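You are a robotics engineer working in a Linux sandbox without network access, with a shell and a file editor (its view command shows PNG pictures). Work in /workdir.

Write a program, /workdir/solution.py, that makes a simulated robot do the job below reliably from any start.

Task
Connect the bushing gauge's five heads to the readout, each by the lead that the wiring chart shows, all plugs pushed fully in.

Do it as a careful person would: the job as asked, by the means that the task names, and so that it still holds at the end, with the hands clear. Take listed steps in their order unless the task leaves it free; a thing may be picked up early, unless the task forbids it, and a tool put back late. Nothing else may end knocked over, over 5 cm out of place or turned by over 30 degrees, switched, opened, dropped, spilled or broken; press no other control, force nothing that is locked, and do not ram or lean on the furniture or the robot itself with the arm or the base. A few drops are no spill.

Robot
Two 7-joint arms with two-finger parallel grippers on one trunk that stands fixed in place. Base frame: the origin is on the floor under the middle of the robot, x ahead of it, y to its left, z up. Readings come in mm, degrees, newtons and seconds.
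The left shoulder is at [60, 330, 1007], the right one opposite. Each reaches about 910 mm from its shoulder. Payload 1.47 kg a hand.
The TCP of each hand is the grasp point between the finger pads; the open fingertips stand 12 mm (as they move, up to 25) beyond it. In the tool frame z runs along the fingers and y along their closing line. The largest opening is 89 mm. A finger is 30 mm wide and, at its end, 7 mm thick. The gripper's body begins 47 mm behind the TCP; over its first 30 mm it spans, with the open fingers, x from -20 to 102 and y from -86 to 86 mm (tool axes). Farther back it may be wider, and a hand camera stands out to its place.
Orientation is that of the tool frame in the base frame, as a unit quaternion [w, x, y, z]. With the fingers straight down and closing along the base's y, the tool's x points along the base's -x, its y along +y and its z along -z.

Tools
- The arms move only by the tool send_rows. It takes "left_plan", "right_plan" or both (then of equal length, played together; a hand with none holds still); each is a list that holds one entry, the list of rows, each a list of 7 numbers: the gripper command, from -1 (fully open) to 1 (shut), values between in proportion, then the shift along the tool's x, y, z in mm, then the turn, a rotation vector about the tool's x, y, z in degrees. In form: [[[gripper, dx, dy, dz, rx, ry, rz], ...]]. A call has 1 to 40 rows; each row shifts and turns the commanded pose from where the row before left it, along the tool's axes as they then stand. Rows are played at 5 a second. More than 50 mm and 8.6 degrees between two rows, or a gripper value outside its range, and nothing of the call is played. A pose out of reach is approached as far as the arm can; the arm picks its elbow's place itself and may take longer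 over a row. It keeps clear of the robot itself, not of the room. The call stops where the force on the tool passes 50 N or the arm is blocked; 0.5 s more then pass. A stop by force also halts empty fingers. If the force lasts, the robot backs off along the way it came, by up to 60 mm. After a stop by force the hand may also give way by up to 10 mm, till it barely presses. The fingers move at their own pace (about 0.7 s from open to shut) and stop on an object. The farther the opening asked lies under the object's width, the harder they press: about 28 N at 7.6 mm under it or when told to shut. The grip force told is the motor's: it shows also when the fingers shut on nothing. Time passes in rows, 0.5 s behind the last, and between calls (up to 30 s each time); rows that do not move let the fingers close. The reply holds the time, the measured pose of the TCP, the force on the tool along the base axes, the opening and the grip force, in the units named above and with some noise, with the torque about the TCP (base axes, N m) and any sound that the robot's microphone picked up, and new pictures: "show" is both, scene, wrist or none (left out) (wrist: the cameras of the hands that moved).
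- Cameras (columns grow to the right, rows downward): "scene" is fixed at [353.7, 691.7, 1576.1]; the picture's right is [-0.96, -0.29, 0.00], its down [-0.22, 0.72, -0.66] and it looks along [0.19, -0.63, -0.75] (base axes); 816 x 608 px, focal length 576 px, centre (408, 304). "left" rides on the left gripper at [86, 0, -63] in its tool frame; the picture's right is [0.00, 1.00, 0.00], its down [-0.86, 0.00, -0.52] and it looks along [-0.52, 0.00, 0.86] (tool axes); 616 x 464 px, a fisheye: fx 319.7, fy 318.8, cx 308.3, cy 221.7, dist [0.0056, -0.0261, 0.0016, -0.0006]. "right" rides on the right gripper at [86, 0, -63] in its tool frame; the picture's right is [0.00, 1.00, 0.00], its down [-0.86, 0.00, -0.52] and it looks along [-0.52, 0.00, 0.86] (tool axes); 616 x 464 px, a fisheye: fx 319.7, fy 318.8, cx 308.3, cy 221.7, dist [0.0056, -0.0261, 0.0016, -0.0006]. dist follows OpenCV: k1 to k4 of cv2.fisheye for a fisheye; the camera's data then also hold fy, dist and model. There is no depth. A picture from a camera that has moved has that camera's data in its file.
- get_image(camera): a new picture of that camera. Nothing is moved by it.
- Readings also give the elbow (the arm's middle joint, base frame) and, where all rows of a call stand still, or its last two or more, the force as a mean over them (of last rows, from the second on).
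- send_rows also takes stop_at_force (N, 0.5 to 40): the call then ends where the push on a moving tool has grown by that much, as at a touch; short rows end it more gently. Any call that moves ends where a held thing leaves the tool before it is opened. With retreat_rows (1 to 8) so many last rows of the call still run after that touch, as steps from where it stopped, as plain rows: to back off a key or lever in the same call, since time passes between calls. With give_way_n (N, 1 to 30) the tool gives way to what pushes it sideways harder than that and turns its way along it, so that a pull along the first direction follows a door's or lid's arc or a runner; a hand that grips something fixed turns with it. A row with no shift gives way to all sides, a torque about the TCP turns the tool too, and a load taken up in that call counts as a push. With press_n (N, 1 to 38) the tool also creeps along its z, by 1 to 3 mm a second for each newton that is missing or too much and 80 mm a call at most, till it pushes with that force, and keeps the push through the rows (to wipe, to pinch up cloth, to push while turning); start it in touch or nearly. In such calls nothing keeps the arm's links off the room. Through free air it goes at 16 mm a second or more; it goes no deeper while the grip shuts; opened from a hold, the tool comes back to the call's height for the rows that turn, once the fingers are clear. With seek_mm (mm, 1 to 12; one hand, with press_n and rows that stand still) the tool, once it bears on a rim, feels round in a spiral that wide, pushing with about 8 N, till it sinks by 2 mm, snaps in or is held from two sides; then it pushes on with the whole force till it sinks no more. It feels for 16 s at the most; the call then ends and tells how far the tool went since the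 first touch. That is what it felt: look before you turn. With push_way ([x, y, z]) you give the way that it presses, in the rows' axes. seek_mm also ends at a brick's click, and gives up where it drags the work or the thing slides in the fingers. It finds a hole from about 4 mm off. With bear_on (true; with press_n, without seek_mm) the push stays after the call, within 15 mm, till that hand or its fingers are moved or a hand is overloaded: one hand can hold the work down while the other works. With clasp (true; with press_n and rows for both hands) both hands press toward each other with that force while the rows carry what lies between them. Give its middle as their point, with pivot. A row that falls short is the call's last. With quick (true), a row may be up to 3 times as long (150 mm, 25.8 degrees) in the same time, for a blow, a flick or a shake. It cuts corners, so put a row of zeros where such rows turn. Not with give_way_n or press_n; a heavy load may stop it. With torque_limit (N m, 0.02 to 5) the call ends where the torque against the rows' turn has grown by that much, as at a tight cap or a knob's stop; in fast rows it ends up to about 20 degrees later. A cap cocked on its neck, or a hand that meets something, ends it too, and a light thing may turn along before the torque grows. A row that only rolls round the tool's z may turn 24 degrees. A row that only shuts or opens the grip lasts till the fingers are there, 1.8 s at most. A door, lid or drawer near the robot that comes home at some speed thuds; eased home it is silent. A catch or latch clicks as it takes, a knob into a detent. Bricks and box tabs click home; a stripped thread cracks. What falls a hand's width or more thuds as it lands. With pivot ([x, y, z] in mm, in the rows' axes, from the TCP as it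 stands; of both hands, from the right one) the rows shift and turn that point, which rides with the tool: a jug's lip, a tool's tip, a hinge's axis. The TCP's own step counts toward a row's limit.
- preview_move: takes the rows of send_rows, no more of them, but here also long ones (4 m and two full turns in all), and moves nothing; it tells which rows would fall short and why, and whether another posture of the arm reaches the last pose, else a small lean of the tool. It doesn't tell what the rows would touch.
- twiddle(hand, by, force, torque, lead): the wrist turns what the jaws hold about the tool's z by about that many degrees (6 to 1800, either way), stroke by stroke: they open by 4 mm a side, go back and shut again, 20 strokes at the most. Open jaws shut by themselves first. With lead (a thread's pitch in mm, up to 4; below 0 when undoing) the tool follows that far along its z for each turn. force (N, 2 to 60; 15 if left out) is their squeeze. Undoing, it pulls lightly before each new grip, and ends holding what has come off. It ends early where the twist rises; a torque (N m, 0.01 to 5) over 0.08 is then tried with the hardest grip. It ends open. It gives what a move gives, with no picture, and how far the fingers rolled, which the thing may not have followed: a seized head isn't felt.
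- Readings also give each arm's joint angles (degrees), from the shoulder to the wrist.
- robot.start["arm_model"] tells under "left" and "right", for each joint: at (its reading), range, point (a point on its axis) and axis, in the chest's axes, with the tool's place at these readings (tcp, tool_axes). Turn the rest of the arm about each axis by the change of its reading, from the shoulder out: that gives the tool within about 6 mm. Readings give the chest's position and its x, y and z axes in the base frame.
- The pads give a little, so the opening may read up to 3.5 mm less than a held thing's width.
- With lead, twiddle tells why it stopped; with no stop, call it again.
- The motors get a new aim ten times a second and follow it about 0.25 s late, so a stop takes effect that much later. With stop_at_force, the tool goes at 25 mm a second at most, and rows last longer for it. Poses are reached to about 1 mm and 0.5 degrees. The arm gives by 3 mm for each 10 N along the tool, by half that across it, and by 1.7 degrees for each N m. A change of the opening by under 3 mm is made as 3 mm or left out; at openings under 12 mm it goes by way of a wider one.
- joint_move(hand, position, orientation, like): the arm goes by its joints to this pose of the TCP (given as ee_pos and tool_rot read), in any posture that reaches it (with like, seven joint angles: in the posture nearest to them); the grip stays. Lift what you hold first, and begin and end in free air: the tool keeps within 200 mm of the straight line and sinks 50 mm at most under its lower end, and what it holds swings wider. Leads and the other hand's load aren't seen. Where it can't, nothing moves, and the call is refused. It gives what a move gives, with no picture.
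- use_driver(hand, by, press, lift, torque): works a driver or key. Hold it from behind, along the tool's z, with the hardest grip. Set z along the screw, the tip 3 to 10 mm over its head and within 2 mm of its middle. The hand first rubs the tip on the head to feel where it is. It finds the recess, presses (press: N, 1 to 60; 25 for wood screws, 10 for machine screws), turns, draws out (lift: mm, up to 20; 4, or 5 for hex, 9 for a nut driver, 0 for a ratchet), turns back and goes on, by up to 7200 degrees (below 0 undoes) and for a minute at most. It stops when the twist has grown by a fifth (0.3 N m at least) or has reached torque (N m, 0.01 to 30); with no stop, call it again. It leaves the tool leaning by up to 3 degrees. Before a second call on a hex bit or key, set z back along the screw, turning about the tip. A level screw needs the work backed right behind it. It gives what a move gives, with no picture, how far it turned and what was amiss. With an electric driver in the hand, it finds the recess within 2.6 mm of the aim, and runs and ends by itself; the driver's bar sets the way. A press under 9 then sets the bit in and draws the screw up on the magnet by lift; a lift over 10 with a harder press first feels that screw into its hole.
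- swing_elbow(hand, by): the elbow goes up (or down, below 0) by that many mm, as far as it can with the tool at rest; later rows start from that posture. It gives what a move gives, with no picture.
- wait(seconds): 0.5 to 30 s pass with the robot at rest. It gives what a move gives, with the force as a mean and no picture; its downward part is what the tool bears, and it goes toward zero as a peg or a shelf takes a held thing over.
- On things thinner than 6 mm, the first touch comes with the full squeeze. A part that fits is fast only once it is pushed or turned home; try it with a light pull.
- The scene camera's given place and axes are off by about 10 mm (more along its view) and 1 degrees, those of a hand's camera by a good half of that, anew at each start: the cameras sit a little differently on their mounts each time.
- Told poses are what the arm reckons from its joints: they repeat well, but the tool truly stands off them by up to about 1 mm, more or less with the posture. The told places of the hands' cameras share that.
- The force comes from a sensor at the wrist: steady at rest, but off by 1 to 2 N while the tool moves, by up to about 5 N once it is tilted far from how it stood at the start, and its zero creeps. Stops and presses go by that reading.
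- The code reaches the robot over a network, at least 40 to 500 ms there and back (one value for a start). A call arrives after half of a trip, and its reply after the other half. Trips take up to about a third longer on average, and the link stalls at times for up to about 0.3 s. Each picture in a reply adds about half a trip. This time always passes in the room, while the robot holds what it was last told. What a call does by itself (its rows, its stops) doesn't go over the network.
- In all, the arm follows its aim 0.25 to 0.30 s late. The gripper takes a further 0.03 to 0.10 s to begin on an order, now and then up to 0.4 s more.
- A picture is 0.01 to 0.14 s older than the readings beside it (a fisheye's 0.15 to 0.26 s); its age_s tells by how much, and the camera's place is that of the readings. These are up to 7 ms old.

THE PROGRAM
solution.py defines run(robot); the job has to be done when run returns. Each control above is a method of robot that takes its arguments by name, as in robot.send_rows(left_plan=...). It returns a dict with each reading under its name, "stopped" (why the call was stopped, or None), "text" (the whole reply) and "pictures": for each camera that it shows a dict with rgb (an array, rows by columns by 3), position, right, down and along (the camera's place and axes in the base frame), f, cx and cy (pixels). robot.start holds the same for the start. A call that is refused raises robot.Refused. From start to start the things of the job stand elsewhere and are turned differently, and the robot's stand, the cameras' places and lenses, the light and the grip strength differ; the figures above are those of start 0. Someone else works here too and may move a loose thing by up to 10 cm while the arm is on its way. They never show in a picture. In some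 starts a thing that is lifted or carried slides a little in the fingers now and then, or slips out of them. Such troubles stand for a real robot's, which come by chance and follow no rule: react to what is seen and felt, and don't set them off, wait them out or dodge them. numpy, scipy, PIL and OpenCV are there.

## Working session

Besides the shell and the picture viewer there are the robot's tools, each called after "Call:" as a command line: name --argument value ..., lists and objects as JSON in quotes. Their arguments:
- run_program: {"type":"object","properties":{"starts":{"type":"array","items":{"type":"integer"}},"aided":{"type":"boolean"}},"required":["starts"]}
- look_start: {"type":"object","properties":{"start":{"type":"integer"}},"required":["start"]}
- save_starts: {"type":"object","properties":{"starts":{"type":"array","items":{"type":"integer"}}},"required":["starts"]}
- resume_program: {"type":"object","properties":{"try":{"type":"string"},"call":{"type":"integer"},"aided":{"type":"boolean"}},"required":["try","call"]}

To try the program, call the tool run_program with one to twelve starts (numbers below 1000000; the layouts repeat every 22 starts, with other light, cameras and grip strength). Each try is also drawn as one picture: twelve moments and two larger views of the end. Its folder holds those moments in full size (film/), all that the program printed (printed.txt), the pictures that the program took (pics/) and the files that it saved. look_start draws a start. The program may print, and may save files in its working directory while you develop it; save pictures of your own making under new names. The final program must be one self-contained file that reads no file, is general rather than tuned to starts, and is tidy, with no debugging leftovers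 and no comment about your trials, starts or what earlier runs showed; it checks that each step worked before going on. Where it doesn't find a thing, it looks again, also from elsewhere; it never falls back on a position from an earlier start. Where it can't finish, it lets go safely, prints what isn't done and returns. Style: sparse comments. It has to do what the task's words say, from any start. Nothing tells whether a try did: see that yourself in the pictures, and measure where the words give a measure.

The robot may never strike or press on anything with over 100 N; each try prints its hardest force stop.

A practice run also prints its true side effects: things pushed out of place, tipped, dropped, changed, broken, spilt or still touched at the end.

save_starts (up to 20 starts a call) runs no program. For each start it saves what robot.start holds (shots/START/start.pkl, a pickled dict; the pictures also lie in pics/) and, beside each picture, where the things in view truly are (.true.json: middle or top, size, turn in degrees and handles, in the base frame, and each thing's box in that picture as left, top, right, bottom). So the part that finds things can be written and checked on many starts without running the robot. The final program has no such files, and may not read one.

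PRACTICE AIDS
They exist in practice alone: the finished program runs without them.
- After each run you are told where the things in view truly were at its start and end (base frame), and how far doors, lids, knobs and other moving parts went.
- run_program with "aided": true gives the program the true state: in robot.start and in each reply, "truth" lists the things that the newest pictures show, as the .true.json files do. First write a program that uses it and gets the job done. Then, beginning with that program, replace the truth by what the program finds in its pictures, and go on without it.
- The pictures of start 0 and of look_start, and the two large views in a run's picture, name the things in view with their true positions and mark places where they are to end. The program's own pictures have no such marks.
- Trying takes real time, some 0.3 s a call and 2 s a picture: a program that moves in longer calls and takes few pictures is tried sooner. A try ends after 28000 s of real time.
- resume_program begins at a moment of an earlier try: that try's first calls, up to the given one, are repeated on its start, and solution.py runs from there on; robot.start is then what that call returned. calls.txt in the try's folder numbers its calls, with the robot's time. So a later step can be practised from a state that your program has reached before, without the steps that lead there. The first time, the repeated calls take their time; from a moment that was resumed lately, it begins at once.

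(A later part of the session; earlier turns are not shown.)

```bash
cd /workdir && cat parts/p1.py parts/p2.py
```

```text
"""Wire the bushing gauge's five heads to the readout as the wiring chart shows.

Lengths are in mm, angles in degrees and forces in N, all in the base frame.
"""
import contextlib
import itertools

import cv2
import numpy as np
from scipy import ndimage
from scipy.optimize import least_squares, linear_sum_assignment
from scipy.spatial.transform import Rotation

UP = np.array([0.0, 0.0, 1.0])
FINGERS_DOWN = np.diag([-1.0, 1.0, -1.0])
COLOURS = ("red", "yellow", "green", "blue", "white")

BENCH_HEIGHT = 740.0  # nominal; each hand feels for the true height
SOCKET_PITCH = 45.0
SOCKET_HEIGHT = 40.5
BARREL_RADIUS = 6.5
BARREL_HALF = 15.0
BOOT_END = -25.0  # along a plug, from the middle of its barrel
PIN_END = 24.5
CORD_THICKNESS = 4.6
FINGER_REACH = 25.0  # fingertips beyond the TCP when nearly shut
MAX_OPENING = 89.0


def dbg(*a): print(*a, file=open('log.txt', 'a'))  #DBG
np.set_printoptions(suppress=True, linewidth=200)  #DBG
class Failure(Exception):
    """A step that did not work."""


def unit(v):
    return v / np.linalg.norm(v, axis=-1, keepdims=True)


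def heading(yaw):
    return np.array([np.cos(np.radians(yaw)), np.sin(np.radians(yaw)), 0.0])


def yaw_of(v):
    return float(np.degrees(np.arctan2(v[1], v[0])))


def wrap(angle):
    return (angle + 180.0) % 360.0 - 180.0


def attitude(yaw=0.0, pitch=0.0, roll=0.0):
    """Tool axes: fingers down and camera behind, then rolled, pitched forward and yawed."""
    return Rotation.from_euler("ZYX", [yaw, -pitch, roll], degrees=True).as_matrix() @ FINGERS_DOWN


def disc(radius):
    y, x = np.ogrid[-int(radius):int(radius) + 1, -int(radius):int(radius) + 1]
    return (x * x + y * y <= radius * radius).astype(np.uint8)


# ---------------------------------------------------------------- pictures

class View:
    """A hand camera's picture; mount is the camera's error (shift, turn) in its own axes."""

    def __init__(self, picture, mount=np.zeros(6)):
        self.picture = picture
        self.rgb = np.asarray(picture["rgb"])
        axes = np.array([picture["right"], picture["down"], picture["along"]], float).T
        self.position = np.asarray(picture["position"], float) + axes @ mount[:3]
        self.axes = axes @ Rotation.from_rotvec(mount[3:], degrees=True).as_matrix()
        self.focal = np.array([picture["f"], picture["fy"]])
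        self.centre = np.array([picture["cx"], picture["cy"]])

    def _bend(self, angle):
        k, a = self.picture["dist"], angle * angle
        return 1 + a * (k[0] + a * (k[1] + a * (k[2] + a * k[3])))

    def project(self, points):
        p = (np.asarray(points, float) - self.position) @ self.axes
        radius = np.hypot(p[..., 0], p[..., 1]) + 1e-9
        angle = np.minimum(np.arctan2(radius, p[..., 2]), 1.5)
        return self.centre + self.focal * p[..., :2] * (angle * self._bend(angle) / radius)[..., None]

    def rays(self, pixels):
        p = (np.asarray(pixels, float) - self.centre) / self.focal
        radius = np.linalg.norm(p, axis=-1, keepdims=True) + 1e-9
        angle = radius
        for _ in range(10):
            angle = np.minimum(radius / self._bend(angle), 1.5)
        return np.concatenate([p / radius * np.sin(angle), np.cos(angle)], -1) @ self.axes.T

    def on_level(self, pixels, z):
        rays = self.rays(pixels)
        return self.position + rays * ((z - self.position[2]) / np.minimum(rays[..., 2], -1e-3))[..., None]

    def sample(self, points, image=None):
        pixels = self.project(points).astype(np.float32)
        image = self.rgb if image is None else image
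        return cv2.remap(image.astype(np.float32), pixels, None, cv2.INTER_LINEAR)


def grid(centre, right, down, width, height, step):
    """Points on a rectangle in space, laid out like a picture."""
    u = np.arange(-round(width / 2 / step), round(width / 2 / step) + 1) * step
    v = np.arange(-round(height / 2 / step), round(height / 2 / step) + 1) * step
    return centre + u[None, :, None] * right + v[:, None, None] * down


# ---------------------------------------------------------------- sockets

class Panel:
    """A row of five sockets, numbered from the left; yaw is the way into them."""

    def __init__(self, centre, yaw):
        self.centre, self.yaw = np.asarray(centre, float), yaw
        self.inward, self.right = heading(yaw), heading(yaw - 90)
        self.sockets = self.centre + np.arange(-2, 3)[:, None] * SOCKET_PITCH * self.right

    def point(self, out=0.0, right=0.0, up=0.0):
        return self.centre - out * self.inward + right * self.right + up * UP


def hole_contrast(grey, step):
    """How much each place looks like a dark hole with a lighter nut all round it."""
    n = int(6 / step) + 1
    y, x = np.mgrid[-n:n + 1, -n:n + 1] * step
    radius, sector = np.hypot(x, y), np.floor(np.arctan2(y, x) / (np.pi / 4)) % 8

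    def mean(mask):
        return np.log(cv2.filter2D(grey, -1, (mask / mask.sum()).astype(np.float32)).clip(0) + 10)

    ring = np.array([mean((radius > 3.6) & (radius < 5.8) & (sector == k)) for k in range(8)])
    return (ring.min(0) + ring.mean(0)) / 2 - mean(radius < 2.0) - 0.5 * ring.std(0)


def find_panels(view):
    """Rows of five evenly spaced holes on upright faces ahead of the camera, best first."""
    ahead = unit(view.axes[:, 2] * [1, 1, 0])
    rows = []
    for distance in (170, 220, 285, 370):
        middle = view.position + distance * ahead
        middle[2] = BENCH_HEIGHT + SOCKET_HEIGHT
        points = grid(middle, np.cross(ahead, UP), -UP, 2.4 * distance, 0.3 * distance + 40, 0.7)
        score = hole_contrast(view.sample(points).mean(2), 0.7)
        peaks = np.argwhere((score == ndimage.maximum_filter(score, 15)) & (score > 0.08))
        peaks = peaks[np.argsort(-score[tuple(peaks.T)])[:70]]
        strength = np.minimum(score[tuple(peaks.T)], 0.6)
        rays = points[tuple(peaks.T)] - view.position
        level = rays / -rays[:, 2:]
        for i, j in itertools.combinations(range(len(peaks)), 2):
            span = level[j] - level[i]
            drop = 4 * SOCKET_PITCH / np.linalg.norm(span)
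            centre = drop * (level[i] + level[j]) / 2
            if abs(unit(span) @ ahead) > 0.5 or not 0.8 < centre @ ahead / distance < 1.25:
                continue
            if abs(view.position[2] - drop - BENCH_HEIGHT - SOCKET_HEIGHT) > 20:
                continue
            wanted = unit(level[i] + np.linspace(0, 1, 5)[:, None] * span)
            miss = np.linalg.norm(wanted[:, None] - unit(rays), axis=2) * distance
            if miss.min(1).max() < 1.5:
                inward = np.cross(UP, span) * np.sign(np.cross(UP, span) @ ahead)
                found = strength[miss.argmin(1)]
                rows.append((found.mean() + found.min(), Panel(view.position + centre, yaw_of(inward))))
    panels = []
    for quality, panel in sorted(rows, key=lambda row: -row[0]):
        if quality > 0.6 and all(abs((panel.centre - p.centre) @ p.right) > 200 for p in panels):
            panels.append(panel)
            dbg('   row', round(quality, 2), panel.centre.round(1), round(panel.yaw, 1))  #DBG
    return panels


def find_hole(view, socket, right, reach):
    """The pixel of the hole that lies within reach of where a socket is expected, or None."""
    points = grid(socket, right, -UP, 2 * reach + 14, 2 * reach + 14, 0.25)
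    grey = view.sample(points).mean(2)
    if grey.min() <= 0:
        return None
    score = hole_contrast(grey, 0.25)
    score[np.linalg.norm(points - socket, axis=2) > reach] = 0
    if score.max() < 0.15:
        return None
    hole = points[np.unravel_index(score.argmax(), score.shape)]
    for _ in range(4):
        radius = np.linalg.norm(points - hole, axis=2)
        dark, light = np.median(grey[radius < 1.8]), np.median(grey[(radius > 3.8) & (radius < 5.5)])
        weight = np.clip((0.75 * light + 0.25 * dark - grey) / (0.5 * (light - dark) + 1e-6), 0, 1) * (radius < 4)
        if weight.sum() < 50:
            return None
        hole = np.tensordot(weight, points, 2) / weight.sum()
    return view.project(hole)


def fit_panel(pictures, panel):
    """Fit the panel's place and the camera's mount error together to pictures from several sides."""
    x = np.r_[np.zeros(6), panel.centre, panel.yaw]

    def residuals(x):
        sockets = Panel(x[6:9], x[9]).sockets
        errors = [(View(picture, x[:6]).project(sockets[list(holes)]) - list(holes.values())).ravel()
                  for picture, holes in seen if holes]
        return np.concatenate(errors + [x[:3] / 10, x[3:6] / 1.2])

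    for count, reach in [(k + 1, 13) for k in range(len(pictures))] + [(len(pictures), 3)]:
        panel, seen = Panel(x[6:9], x[9]), []
        for picture in pictures[:count]:
            view = View(picture, x[:6])
            holes = {k: find_hole(view, socket, panel.right, reach) for k, socket in enumerate(panel.sockets)}
            seen.append((picture, {k: pixel for k, pixel in holes.items() if pixel is not None}))
        if sum(len(holes) for _, holes in seen) < 3:
            raise Failure("the sockets were not seen")
        x = least_squares(residuals, x, loss="cauchy", f_scale=1.0).x
    dbg('   fit', x.round(2), [len(h) for _, h in seen], np.abs(residuals(x)[:-6]).mean().round(2), np.abs(residuals(x)[:-6]).max().round(2))  #DBG
    if sum(len(holes) >= 3 for _, holes in seen) < len(pictures) - 2 or np.median(np.abs(residuals(x))) > 1:
        raise Failure("the pictures of the sockets do not agree")
    return Panel(x[6:9], x[9]), x[:6]



# ---------------------------------------------------------------- leads

HUES = {"red": (335, 25), "yellow": (30, 72), "green": (85, 168), "blue": (190, 250)}
CHROMA = {"red": 1.9, "yellow": 2.0, "green": 0.95, "blue": 1.45}  # in units of the bench's brightness


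def ramp(x, low, high):
    return np.clip((x - low) / (high - low), 0, 1)


def colour_shares(rgb, ground):
    """For each lead colour, how much each pixel shows it against the colour of the ground."""
    balanced = (rgb / ground).astype(np.float32)
    headroom = np.clip(250 / ground.max(-1), 1.15, 2.1)  # contrasts shrink in a bright picture
    hue, saturation, value = cv2.split(cv2.cvtColor(balanced, cv2.COLOR_RGB2HSV))
    vivid = ramp(saturation, 0.16, 0.3)
    shares = {"white": ramp((balanced.min(-1) - 1) / (headroom - 1), 0.27, 0.82) * (1 - vivid)}
    for name, (low, high) in HUES.items():
        strength = ramp(saturation * value / (CHROMA[name] * headroom), 0.07, 0.24)
        shares[name] = strength * vivid * ((hue - low) % 360 <= (high - low) % 360)
    return shares


class Plug:
    """A plug: the middle of its barrel and the way that its pin points."""

    def __init__(self, colour, centre, yaw, pitch=0.0):
        self.colour, self.centre, self.yaw, self.pitch = colour, np.asarray(centre, float), yaw, pitch
        self.axis = heading(yaw) * np.cos(np.radians(pitch)) + UP * np.sin(np.radians(pitch))
        self.misfit = 0.0

    def local(self, points):
        """Level coordinates along and across the plug."""
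        return (points - self.centre) @ heading(self.yaw), (points - self.centre) @ heading(self.yaw + 90)

    def distance(self, points):
        """Distance from the plug's surface, taken as a cylinder from boot to pin."""
        offset = points - self.centre
        station = np.clip(offset @ self.axis, BOOT_END, PIN_END - BARREL_RADIUS)
        return np.linalg.norm(offset - station[..., None] * self.axis, axis=-1) - BARREL_RADIUS

    def outline(self, eye, rays, radius, start, end):
        """How far inside a cylinder on the plug's axis each ray passes."""
        offset = eye - self.centre
        along, offset_along = rays @ self.axis, offset @ self.axis
        across, offset_across = rays - along[..., None] * self.axis, offset - offset_along * self.axis
        slant = np.sqrt(1 - along ** 2)
        nearest = -(across @ offset_across) / slant ** 2
        miss = np.linalg.norm(offset_across + nearest[..., None] * across, axis=-1)
        station = offset_along + nearest * along
        chord = np.sqrt(np.maximum(radius ** 2 - miss ** 2, 0)) * np.abs(along)
        return np.minimum(radius - miss, chord + slant * np.minimum(station - start, end - station))

    def painted(self, eye, rays, blur):
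        """How much of the lead's colour each ray would meet."""
        barrel, boot, cord = (ramp(self.outline(eye, rays, *part), -blur, blur) for part in (
            (BARREL_RADIUS + 0.5, -BARREL_HALF, BARREL_HALF), (4.0, BOOT_END, -BARREL_HALF), (2.3, -60, BOOT_END)))
        if (eye - self.centre) @ self.axis < -BARREL_HALF:
            return np.maximum(cord, barrel * (1 - boot))
        return np.maximum(barrel, cord * (1 - boot))


class Bench:
    """The bench top, the boxes on it and the plugs that are seated in them."""

    BOX_HALF_WIDTH, BOX_DEPTH, BOX_HEIGHT = 125.0, 165.0, 72.0
    FRONT = 245.0  # from the boxes to the bench's edge

    def __init__(self, panels, height, seated):
        self.panels, self.height, self.seated = panels, height, seated

    def ahead_of_boxes(self, points):
        return (self.panels[0].centre - points) @ self.panels[0].inward

    def box_distance(self, points):
        """Distance from the nearest box."""
        above = (points[..., 2] - self.height - self.BOX_HEIGHT).clip(0)
        distances = []
        for panel in self.panels:
            offset = points - panel.point(-self.BOX_DEPTH / 2)
            distances.append(np.hypot((np.abs(offset @ panel.inward) - self.BOX_DEPTH / 2).clip(0),
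                                      (np.abs(offset @ panel.right) - self.BOX_HALF_WIDTH).clip(0)))
        return np.hypot(np.min(distances, axis=0), above)

    def clearance(self, points):
        return min([self.box_distance(points).min()] + [plug.distance(points).min() for plug in self.seated.values()])

    def in_sight(self, eye, points):
        """Where points over the bench are hidden neither by a box nor by a seated plug."""
        climb = (eye - points) / (eye[2] - points[..., 2:])
        free = self.ahead_of_boxes(points) < self.FRONT
        for rise in (-7, 15, 40, 64, 110):
            ground = (points + climb * rise) * [1, 1, 0]
            free &= self.box_distance(ground) > 2
        for plug in self.seated.values():
            free &= plug.outline(eye, unit(points - eye), BARREL_RADIUS + 2, BOOT_END, BARREL_HALF + 2) < 0
        return free


class Plan:
    """A picture laid out on a level above the bench, with the leads' colours picked out."""

    def __init__(self, view, bench, centre, yaw, width, depth, step, level=BARREL_RADIUS):
        self.view, self.step = view, step
        centre = np.array([centre[0], centre[1], bench.height + level])
        self.points = grid(centre, heading(yaw - 90), -heading(yaw), width, depth, step)
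        self.rays = unit(self.points - view.position)
        self.rgb = view.sample(self.points)
        self.seen = self.rgb.max(2) > 0
        if level < SOCKET_HEIGHT:
            self.seen &= bench.in_sight(view.position, self.points)
        else:
            self.seen &= bench.box_distance(self.points) > 4
        lit = self.rgb[self.seen & (self.rgb.max(2) > 30)]
        if len(lit) < 100:
            raise Failure("the bench is not in view")
        ground = np.median(lit, axis=0) + 1
        relative = self.rgb / ground
        grey = np.where(self.seen & (relative.max(2) > 0.45), relative.min(2), 1).astype(np.float32)
        coarse = ndimage.percentile_filter(grey[::int(4 / step), ::int(4 / step)], 45, 13)
        ground = ground * cv2.resize(cv2.blur(coarse, (5, 5)), grey.shape[::-1]).clip(0.6, 1.6)[..., None]
        self.shares = {name: share * self.seen for name, share in colour_shares(self.rgb, ground).items()}
        self.dark = ramp((self.rgb / ground).max(2), 0.75, 0.4) * self.seen

    def at(self, layer, points):
        """A layer's values at points on the plan's level; 0 off the plan."""
        origin = self.points[0, 0]
        axes = np.array([self.points[1, 0] - origin, self.points[0, 1] - origin]) / self.step ** 2
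        return ndimage.map_coordinates(layer.astype(np.float32), np.moveaxis((points - origin) @ axes.T, -1, 0), order=1)

    def others(self, colour):
        return np.max([share for name, share in self.shares.items() if name != colour], axis=0)

    def room(self, taken):
        """The distance from each place to the nearest that is taken or not seen."""
        return ndimage.distance_transform_edt(np.pad(self.seen & ~taken, 1))[1:-1, 1:-1] * self.step

    def tail(self, plug):
        """How clearly a black boot and a cord follow on the barrel's rear end."""
        boot = self.at(self.dark, plug.centre - np.arange(18, 26)[:, None] * plug.axis).mean()
        ways = np.array([heading(plug.yaw + bend) for bend in range(-30, 31, 6)])
        cords = plug.centre + BOOT_END * plug.axis - np.arange(5, 30)[:, None, None] * ways
        return boot + self.at(self.shares[plug.colour], cords).mean(0).max()

    def fit(self, placed, start, blurs=(2.0, 0.8)):
        """The plug placed(x) that matches the picture best, or None."""
        x, plug = np.array(start, float), placed(start)
        own, covered = self.shares[plug.colour], self.others(plug.colour)
        for blur in blurs:
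            along, across = plug.local(self.points)
            near = (np.abs(along + 4) < 33) & (np.abs(across) < 14) & self.seen
            if near.sum() * self.step ** 2 < 500:
                return None
            rays, shown, weight = self.rays[near], own[near], 1 - 0.8 * covered[near]
            fit = least_squares(lambda x: weight * (placed(x).painted(self.view.position, rays, blur) - shown),
                                x, max_nfev=15, xtol=1e-5)
            x, plug = fit.x, placed(fit.x)
        painted = plug.painted(self.view.position, rays, blur)
        plug.misfit = float((fit.fun ** 2).sum() / (weight ** 2 * painted).sum().clip(1))
        return plug if (painted * shown).sum() * self.step ** 2 > 150 and plug.misfit < 0.4 else None

    def refit(self, plug, **options):
        """A lying plug moved and turned to where the picture shows it, or None."""
        return self.fit(lambda x: Plug(plug.colour, [x[0], x[1], plug.centre[2]], 3 * x[2]),
                        [*plug.centre[:2], plug.yaw / 3], **options)

    def plugs(self, colour):
        """The plugs of this colour that lie on the bench, best match first."""
        own = self.shares[colour].astype(np.float32)
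        filled = cv2.morphologyEx(own, cv2.MORPH_CLOSE, disc(4 / self.step))
        thick = cv2.morphologyEx((filled > 0.5).astype(np.uint8), cv2.MORPH_OPEN, disc(4.5 / self.step))
        labels, count = ndimage.label(thick)
        found = []
        for k in range(1, count + 1):
            blob = self.points[labels == k]
            if not 120 < len(blob) * self.step ** 2 < 1500:
                continue
            yaw = yaw_of(np.linalg.eigh(np.cov(blob[:, :2].T))[1][:, 1])
            fits = [plug for plug in (self.refit(Plug(colour, blob.mean(0), yaw + turn)) for turn in (0, 180)) if plug]
            found += sorted(fits, key=lambda plug: plug.misfit - 0.2 * self.tail(plug))[:1]
            dbg('     ', colour, [(p.centre[:2].round(1).tolist(), round(wrap(p.yaw), 1), round(p.misfit, 2), round(float(self.tail(p)), 2)) for p in fits])  #DBG
        return sorted(found, key=lambda plug: plug.misfit)
```

```bash
cd /workdir && cat parts/p2b.py parts/p3.py parts/p4.py
```

```text
# ---------------------------------------------------------------- grasps

GRIP_OFFSET = -8.0  # fingers this far back on the barrel stay clear of the box when the plug is home
FINGER_HALF_WIDTH = 15.0
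FINGER_THICKNESS = 7.0
WIDE, NARROW = 22.0, 18.0


def hand_hull(opening):
    """Points on the outside of the gripper, in tool axes."""
    back = np.arange(0.0, 73.0, 4.0)
    half = opening / 2 + np.interp(back, [0, 55, 59, 72], [FINGER_THICKNESS, 37, 47, 52])
    fingers = [(x, side * y, FINGER_REACH - b) for b, y in zip(back, half) for side in (-1, 1) for x in (-15, 0, 15)]
    body = [(x, side * y, -45) for x, y in ((-20, 45), (20, 45), (60, 30), (102, 28)) for side in (-1, 0, 1)]
    return np.array(fingers + body)


class Grasp:
    """A pose for the open fingers round a lying plug. The hand may lean aside, or stay above a cord."""

    def __init__(self, plug, offset=GRIP_OFFSET, lean=0.0, opening=WIDE, raised=0.0):
        self.plug, self.offset, self.lean, self.opening, self.raised = plug, offset, lean, opening, raised
        self.axes = attitude(plug.yaw, 0, lean)
        self.tips = max(raised, (opening / 2 + FINGER_THICKNESS) * abs(np.sin(np.radians(lean))))
        depth = (BARREL_RADIUS - self.tips) / np.cos(np.radians(lean))
        self.position = plug.centre + offset * plug.axis + (depth - FINGER_REACH) * self.axes[:, 2]
        self.firm = depth > 4.5 and abs(offset - GRIP_OFFSET) < 3

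    def on(self, plug):
        return Grasp(plug, self.offset, self.lean, self.opening, self.raised)

    def pose(self, back=0.0):
        return self.position - back * self.axes[:, 2], self.axes

    def clearance(self, bench):
        hull = self.position + hand_hull(self.opening) @ self.axes.T
        way_in = hull[:6] - np.arange(5, 50, 5)[:, None, None] * self.axes[:, 2]
        return bench.clearance(np.concatenate([hull, way_in.reshape(-1, 3)]))

    def footprint(self, inner=BARREL_RADIUS + 1.5):
        """Points on the level of the plug that the fingers land on and sweep over."""
        along = self.offset + np.arange(-FINGER_HALF_WIDTH - 1, FINGER_HALF_WIDTH + 2)
        across = np.arange(inner, self.opening / 2 + FINGER_THICKNESS + 1.5)
        across = np.r_[-across, across]
        return self.plug.centre + along[:, None, None] * self.plug.axis + across[:, None] * heading(self.plug.yaw + 90)


class Clutter:
    """What lies round a plug: cords, other plugs, and cords that cross over it."""

    def __init__(self, plan, plug):
        self.plan = plan
        along, across = plug.local(plan.points)
        itself = (along > -50) & (along < PIN_END + 4) & (np.abs(across) < BARREL_RADIUS + 4)
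        self.cords = np.maximum(plan.others(plug.colour), plan.shares[plug.colour] * ~itself) > 0.5
        self.cords &= ~((along > BARREL_HALF - 2) & (along < PIN_END + 4) & (np.abs(across) < 4))
        self.plugs = np.zeros_like(self.cords)
        for colour in COLOURS:
            for other in plan.plugs(colour):
                if np.linalg.norm(other.centre - plug.centre) > 10:
                    self.plugs |= other.distance(plan.points) < 0
        on_top = self.cords & (along > BOOT_END) & (along < BARREL_HALF) & (np.abs(across) < 4)
        self.crossing = np.zeros_like(self.cords)
        if on_top.sum() * plan.step ** 2 > 12:
            self.crossing = self.cords & (ndimage.distance_transform_edt(~on_top) * plan.step < 25)

    def area(self, layer, points):
        return float(self.plan.at(layer, points).sum())


def least_lean(plug, offset, opening, bench, limit):
    """The most upright grasp that keeps the hand off the boxes and the seated plugs, or None."""
    for lean in sorted(np.arange(-limit, limit + 1, 2.5), key=abs):
        grasp = Grasp(plug, offset, lean, opening)
        if grasp.clearance(bench) > (3 if abs(lean) < 15 else 1.5):
            return grasp
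    return None


def choose_grasp(clutter, plug, bench):
    """The best way to take hold of a lying plug, or None."""
    options = []
    for offset, opening in itertools.product((GRIP_OFFSET, -4, -12, 0, -16, 5, -20, 10, 15, 19), (WIDE, NARROW)):
        grasp = least_lean(plug, offset, opening, bench, 10 if opening == WIDE else 22.5)
        if grasp is None:
            continue
        footprint = grasp.footprint()
        cost = 0.1 * abs(offset - GRIP_OFFSET) + 0.005 * grasp.lean ** 2 + 0.1 * (WIDE - opening)
        cost += 0.5 * clutter.area(clutter.plugs, footprint) + 0.2 * clutter.area(clutter.crossing, footprint)
        cords = clutter.area(clutter.cords, footprint)
        if cords > 6:
            if abs(grasp.lean) > 10:
                continue
            cost += 2 + 0.002 * cords
            grasp = Grasp(plug, offset, grasp.lean, opening, CORD_THICKNESS)
        options.append((cost, grasp))
    cost, grasp = min(options, key=lambda option: option[0], default=(np.inf, None))
    if grasp: dbg('   grasp', plug.centre.round(1), round(plug.yaw), 'cost', round(cost, 1), 'off', grasp.offset, 'lean', grasp.lean, grasp.opening, grasp.raised)  #DBG
    return grasp if cost < 15 else None


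def choose_roll(plug, bench):
    """Where shut fingertips can roll a plug away from a box: their pose and their stroke, or None."""
    ways = [heading(bench.panels[0].yaw + turn) for turn in (180, 90, -90)]
    way = max(ways, key=lambda way: bench.box_distance(plug.centre + 10 * way))
    distance = bench.box_distance(plug.centre)
    if distance > 65 or abs(way @ plug.axis) > 0.75:
        return None
    axes = attitude(yaw_of(-way))
    for lead in np.arange(-11.0, 14.5, 0.5):
        position = plug.centre + lead * way + (BARREL_RADIUS + FINGER_REACH) * UP
        stroke = 2 * (FINGER_HALF_WIDTH + 2 - lead) * way  # a rolling barrel goes half as far as the fingers
        hull = position + hand_hull(0) @ axes.T
        if bench.clearance(hull + np.linspace(0, 1, 6)[:, None, None] * stroke) > np.clip(distance - 7, 1, 4):
            return position, axes, stroke
    return None


def choose_pinch(plan, colour, end, bench, misses):
    """A clear place to pinch a lead's cord near its loose end, and the way along the cord to that end."""
    own = plan.shares[colour]
    inside = ndimage.distance_transform_edt(own > 0.5) * plan.step
    from_barrel = ndimage.distance_transform_edt(np.pad(inside < 5, 1))[1:-1, 1:-1] * plan.step
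    middle = (inside > 1.2) & (inside > ndimage.maximum_filter(inside, 5) - 0.3) & (from_barrel > 25)
    middle &= (np.linalg.norm(plan.points - end, axis=2) < 190) & (bench.ahead_of_boxes(plan.points) < bench.FRONT - 15)
    others = np.maximum(plan.others(colour), from_barrel < 8)
    ways = np.array([heading(yaw) for yaw in range(0, 180, 6)])
    options = []
    for point in plan.points[middle][::max(1, middle.sum() // 80)]:
        straight = plan.at(own, point + np.arange(-14, 15, 2)[:, None, None] * ways).mean(0)
        way = ways[straight.argmax()] * np.copysign(1, ways[straight.argmax()] @ (end - point))
        for turn in (0, 180):
            stand_in = Plug(colour, [*point[:2], bench.height + BARREL_RADIUS], yaw_of(way) + turn)
            grasp = least_lean(stand_in, 0, NARROW, bench, 5)
            if grasp and straight.max() > 0.7:
                cost = 0.03 * np.linalg.norm(point - end) + 0.005 * turn
                cost += 3 * sum(np.linalg.norm(point - miss) < 25 for miss in misses)
                cost += 0.03 * (plan.at(others, grasp.footprint(0)).sum() + plan.at(own, grasp.footprint()).sum())
                options.append((cost, grasp, way))
    if not options:
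        raise Failure(f"the {colour} cord cannot be pinched")
    return min(options, key=lambda option: option[0])[1:]


def clear_spot(clutter, plug, bench, natural_yaw):
    """A place nearby where the plug can lie free, so that upright fingers get a firm grip."""
    plan = clutter.plan
    room = plan.room(clutter.cords | clutter.plugs)
    spots = []
    for turn in (0, -20, 20, -40, 40):
        yaw = plug.yaw + turn
        centres = grid(plug.centre, heading(yaw), heading(yaw + 90), 180, 220, 5).reshape(-1, 3)
        centres = centres[(bench.box_distance(centres) > 50) & (bench.ahead_of_boxes(centres) < bench.FRONT - 30)]
        free = plan.at(room, centres[:, None] + np.arange(-30, 21, 5)[:, None] * heading(yaw)).min(1)
        shift = centres - plug.centre
        cost = (0.02 * np.linalg.norm(shift, axis=1) + 0.02 * (shift @ plug.axis).clip(0) + 0.02 * abs(turn)
                + 0.005 * abs(wrap(yaw - natural_yaw)) + 0.15 * (25 - free).clip(0) + 0.6 * (20 - free).clip(0))
        spots += [(c, centre, yaw) for c, centre in zip(cost, centres)]
    for _, centre, yaw in sorted(spots, key=lambda spot: spot[0]):
        spot = Plug(plug.colour, centre, yaw)
        if Grasp(spot).clearance(bench) > 8:
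            return spot
    raise Failure(f"there is no clear place for the {plug.colour} plug")


# ---------------------------------------------------------------- wiring chart

def lettering(grey):
    """Darkness of the ink on a light ground."""
    return (1 - grey / np.percentile(grey, 85).clip(1)).astype(np.float32)


def read_labels(view, panel):
    """Pictures of the words above the five sockets, cut to their extent."""
    words = []
    for socket in panel.sockets:
        ink = lettering(view.sample(grid(socket + 20 * UP, panel.right, -UP, 41, 12.5, 0.25)).mean(2))
        rows, columns = np.nonzero(ink > 0.45 * ink.max())
        words.append(ink[max(rows.min() - 3, 0):rows.max() + 4, max(columns.min() - 3, 0):columns.max() + 4])
    return words


def chart_bars(rgb):
    """Left and right ends of the four vividly coloured leads drawn on the chart, top one first."""
    grey = rgb.min(2)
    paper = np.median(rgb[grey >= np.percentile(grey, 92)], axis=0)
    hue, saturation, value = cv2.split(cv2.cvtColor((rgb / paper).astype(np.float32), cv2.COLOR_RGB2HSV))
    candidates = []
    for colour, (low, high) in HUES.items():
        mask = ((hue - low) % 360 <= (high - low) % 360) & (saturation * value > 0.17) & (saturation > 0.25)
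        labels, count = ndimage.label(cv2.morphologyEx(mask.astype(np.uint8), cv2.MORPH_OPEN, disc(1)))
        bars = []
        for k in np.argsort(-np.bincount(labels.ravel())[1:])[:6]:
            pixels = np.argwhere(labels == k + 1)[:, ::-1]
            if len(pixels) < 200:
                break
            middle, way = pixels.mean(0), np.linalg.eigh(np.cov(pixels.T))[1][:, 1]
            way = way * np.sign(way[0])
            ends = np.percentile((pixels - middle) @ way, [0.3, 99.7])
            if way[0] > 0.85 and (ends[1] - ends[0]) ** 2 > 6 * len(pixels):
                bars.append((colour, middle + ends[:, None] * way))
        candidates.append(bars)

    def scatter(bars):
        ends = np.array([bar for _, bar in bars])
        return ends[..., 0].std(0).sum() / np.ptp(ends[..., 0], axis=1).mean()

    best = min(itertools.product(*candidates), key=scatter, default=None)
    if best is None or scatter(best) > 0.3:
        raise Failure("the wiring chart was not seen")
    return sorted(best, key=lambda bar: bar[1][:, 1].mean())


def likeness(word, field):
    """The best correlation of a label's word, at any size, with a field of the chart."""
    def at(width, height):
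        sized = cv2.resize(word, (width, height), interpolation=cv2.INTER_AREA)
        return cv2.matchTemplate(field, sized, cv2.TM_CCOEFF_NORMED).max(), width, height

    _, width, height = max(at(w, h) for w in range(48, 110, 3) for h in (18, 21, 24, 27))
    return max(at(width + w, height + h) for w in range(-2, 3) for h in range(-2, 3))[0]


def assign(words, fields):
    """Which label each field names, the worst of these matches, and the lead over the next best choice."""
    scores = np.array([[likeness(word, field) for word in words] for field in fields])
    orders = np.array(list(itertools.permutations(range(5))))
    totals = scores[range(5), orders].sum(1)
    second, first = np.argsort(totals)[-2:]
    return orders[first], scores[range(5), orders[first]].min(), totals[first] - totals[second]


def read_chart(view, gauge_words, readout_words):
    """For each lead's colour, the numbers of its gauge socket and its readout socket."""
    right, down, along = view.axes.T
    rgb = view.sample(grid(view.position + 500 * along, -right, -down, 1500, 900, 1.0))
    bars = chart_bars(rgb)
    ends = np.concatenate([bar for _, bar in bars])
    readings = []
    for white in range(5):
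        colours = [colour for colour, _ in bars]
        colours.insert(white, "white")
        places = np.array([[x, 20.0 + 40 * row] for row in range(5) if row != white for x in (125, 345)])
        flatten = cv2.findHomography(ends, places)[0]
        if flatten is None or np.abs(cv2.perspectiveTransform(ends[None], flatten) - places).max() > 5:
            continue
        sheet = cv2.GaussianBlur(cv2.warpPerspective(rgb.mean(2), flatten, (470, 200)), (0, 0), 1.0)
        heads, channels = (assign(words, [lettering(sheet[40 * row:40 * row + 40, x:x + 128]) for row in range(5)])
                           for words, x in ((gauge_words, 0), (readout_words, 342)))
        dbg('   chart', colours, heads, channels)  #DBG
        if min(heads[1], channels[1]) > 0.72 and min(heads[2], channels[2]) > 0.04:
            readings.append((heads[1] + channels[1], dict(zip(colours, zip(heads[0].tolist(), channels[0].tolist())))))
    if not readings:
        raise Failure("the wiring chart could not be read")
    return max(readings, key=lambda reading: reading[0])[1]


# ---------------------------------------------------------------- motion

class Hand:
    """One arm with its gripper and camera."""

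    CAMERA = np.array([86.0, 0.0, -63.0])
    ELBOW_OUT = [-55, 25, 85, 112, -25, 70, -137]

    def __init__(self, robot, side):
        self.robot, self.side = robot, side
        self.outward = 1 if side == "left" else -1
        self.mount = np.zeros(6)
        self.take(robot.start)
        self.grip = self.command_for(self.read("opening"))

    def read(self, name):
        return np.asarray(self.reply[f"{self.side}_{name}"], float)

    def take(self, reply):
        self.reply = reply
        self.position = self.read("ee_pos")
        self.axes = Rotation.from_quat(np.roll(self.read("tool_rot"), -1)).as_matrix()

    @staticmethod
    def command_for(opening):
        return float(np.clip(1 - 2 * opening / MAX_OPENING, -1, 1))

    def reachable_yaw(self, yaw):
        """The yaw counted the way that this wrist can turn."""
        return self.outward * ((self.outward * yaw + 40) % 360 - 40)

    def send(self, rows, **options):
        try:
            self.take(self.robot.send_rows(**{f"{self.side}_plan": [rows]}, **options))
        except self.robot.Refused as refusal:
            raise Failure(f"a move of the {self.side} hand was refused: {refusal}")
        return self.reply["stopped"]

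    def heard_snap(self):
        return "snap" in self.reply["text"]

    def still(self, count):
        return [[self.grip, 0, 0, 0, 0, 0, 0] for _ in range(count)]

    def rows_to(self, poses, step):
        rows, position, axes = [], self.position, self.axes
        for goal, goal_axes in poses:
            start, end = (self.reachable_yaw(yaw_of(a[:, 1]) - 90) for a in (axes, goal_axes))
            tilts = [Rotation.from_euler("z", -yaw, degrees=True) * Rotation.from_matrix(a)
                     for yaw, a in ((start, axes), (end, goal_axes))]
            tilt = (tilts[0].inv() * tilts[1]).as_rotvec(degrees=True)
            count = int(max(np.linalg.norm(goal - position) / step, (abs(end - start) + np.linalg.norm(tilt)) / 8)) + 1
            shift = (goal - position) / count
            for share in np.arange(1, count + 1) / count:
                turned = (Rotation.from_euler("z", start + share * (end - start), degrees=True) * tilts[0]
                          * Rotation.from_rotvec(share * tilt, degrees=True)).as_matrix()
                turn = Rotation.from_matrix(axes.T @ turned).as_rotvec(degrees=True)
                rows.append([self.grip, *map(float, axes.T @ shift), *map(float, turn)])
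                axes = turned
            position = goal
        return rows

    def move(self, *poses, step=40.0, settle=1, **options):
        """Go straight through poses (position, axes). Returns why the hand was stopped, if it was."""
        rows = self.rows_to(poses, step) + self.still(settle)
        for first in range(0, len(rows), 40):
            last = first + 40 >= len(rows)
            if self.send(rows[first:first + 40], **{k: v for k, v in options.items() if last or k != "show"}):
                break
        dbg('      mv', self.side[0], self.reply['t'], poses[-1][0].round(1), (self.position - poses[-1][0]).round(1), self.read('force'), self.read('opening'), self.read('joint angles')[-1], (self.reply['stopped'] or '')[:90], 'SNAP' if 'snap' in self.reply['text'] else '')  #DBG
        return self.reply["stopped"]

    def go(self, *poses, **options):
        """Move through free air and make sure that the hand arrived."""
        position, axes = poses[-1]
        for way in (poses, poses[-1:]):
            if self.move(*way, **options):
                raise Failure(f"the {self.side} hand was {self.reply['stopped']}")
            if np.linalg.norm(self.position - position) < 4 and Rotation.from_matrix(self.axes.T @ axes).magnitude() < 0.04:
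                return
        raise Failure(f"the {self.side} hand did not reach {np.round(position)}")

    def shift(self, by, **options):
        return self.move((self.position + by, self.axes), **options)

    def touch(self, by, force=3.0, step=0.8):
        """Creep on until something pushes back. Returns whether it did."""
        return bool(self.shift(by, step=step, stop_at_force=force))

    def look(self, *poses):
        """A picture from the last of poses, or from here."""
        if self.move(*(poses or [(self.position, self.axes)]), settle=3, show="wrist"):
            raise Failure(f"the {self.side} hand was {self.reply['stopped']}")
        return View(self.reply["pictures"][self.side], self.mount)

    def camera_at(self, position, yaw, pitch=0.0):
        axes = attitude(yaw, pitch)
        return position - axes @ self.CAMERA, axes

    def open_to(self, opening):
        self.grip = self.command_for(opening)
        self.send(self.still(2))
        dbg('      grip', self.reply['t'], opening, self.read('opening'), self.read('finger_force'), self.read('force'))  #DBG

    def rise(self, height):
        """Go straight up clear of the sockets, then on up to that height within easy reach."""
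        x, y, z = self.position
        if z < height:
            clear = np.clip(BENCH_HEIGHT + 120, z, height)
            self.move((np.array([x, y, clear]), self.axes), (np.array([min(x, 580), y, height]), self.axes))

    def reset_at(self, position, axes):
        """Go to a pose high above the bench, and stand there with the elbow out."""
        self.rise(BENCH_HEIGHT + 220)
        turn = np.roll(Rotation.from_matrix(axes).as_quat(), 1)
        try:
            self.take(self.robot.joint_move(hand=self.side, position=list(map(float, position)),
                                            orientation=turn.tolist(), like=self.ELBOW_OUT))
        except self.robot.Refused:
            dbg('   JOINT MOVE REFUSED')  #DBG
            self.go((np.asarray(position, float), axes))
        dbg('      jm', self.reply['t'], self.position, self.reply['stopped'], self.read('joint angles'), self.read('elbow'))  #DBG

    def park(self):
        self.reset_at([500, 380 * self.outward, BENCH_HEIGHT + 240], attitude(30 * self.outward))
```

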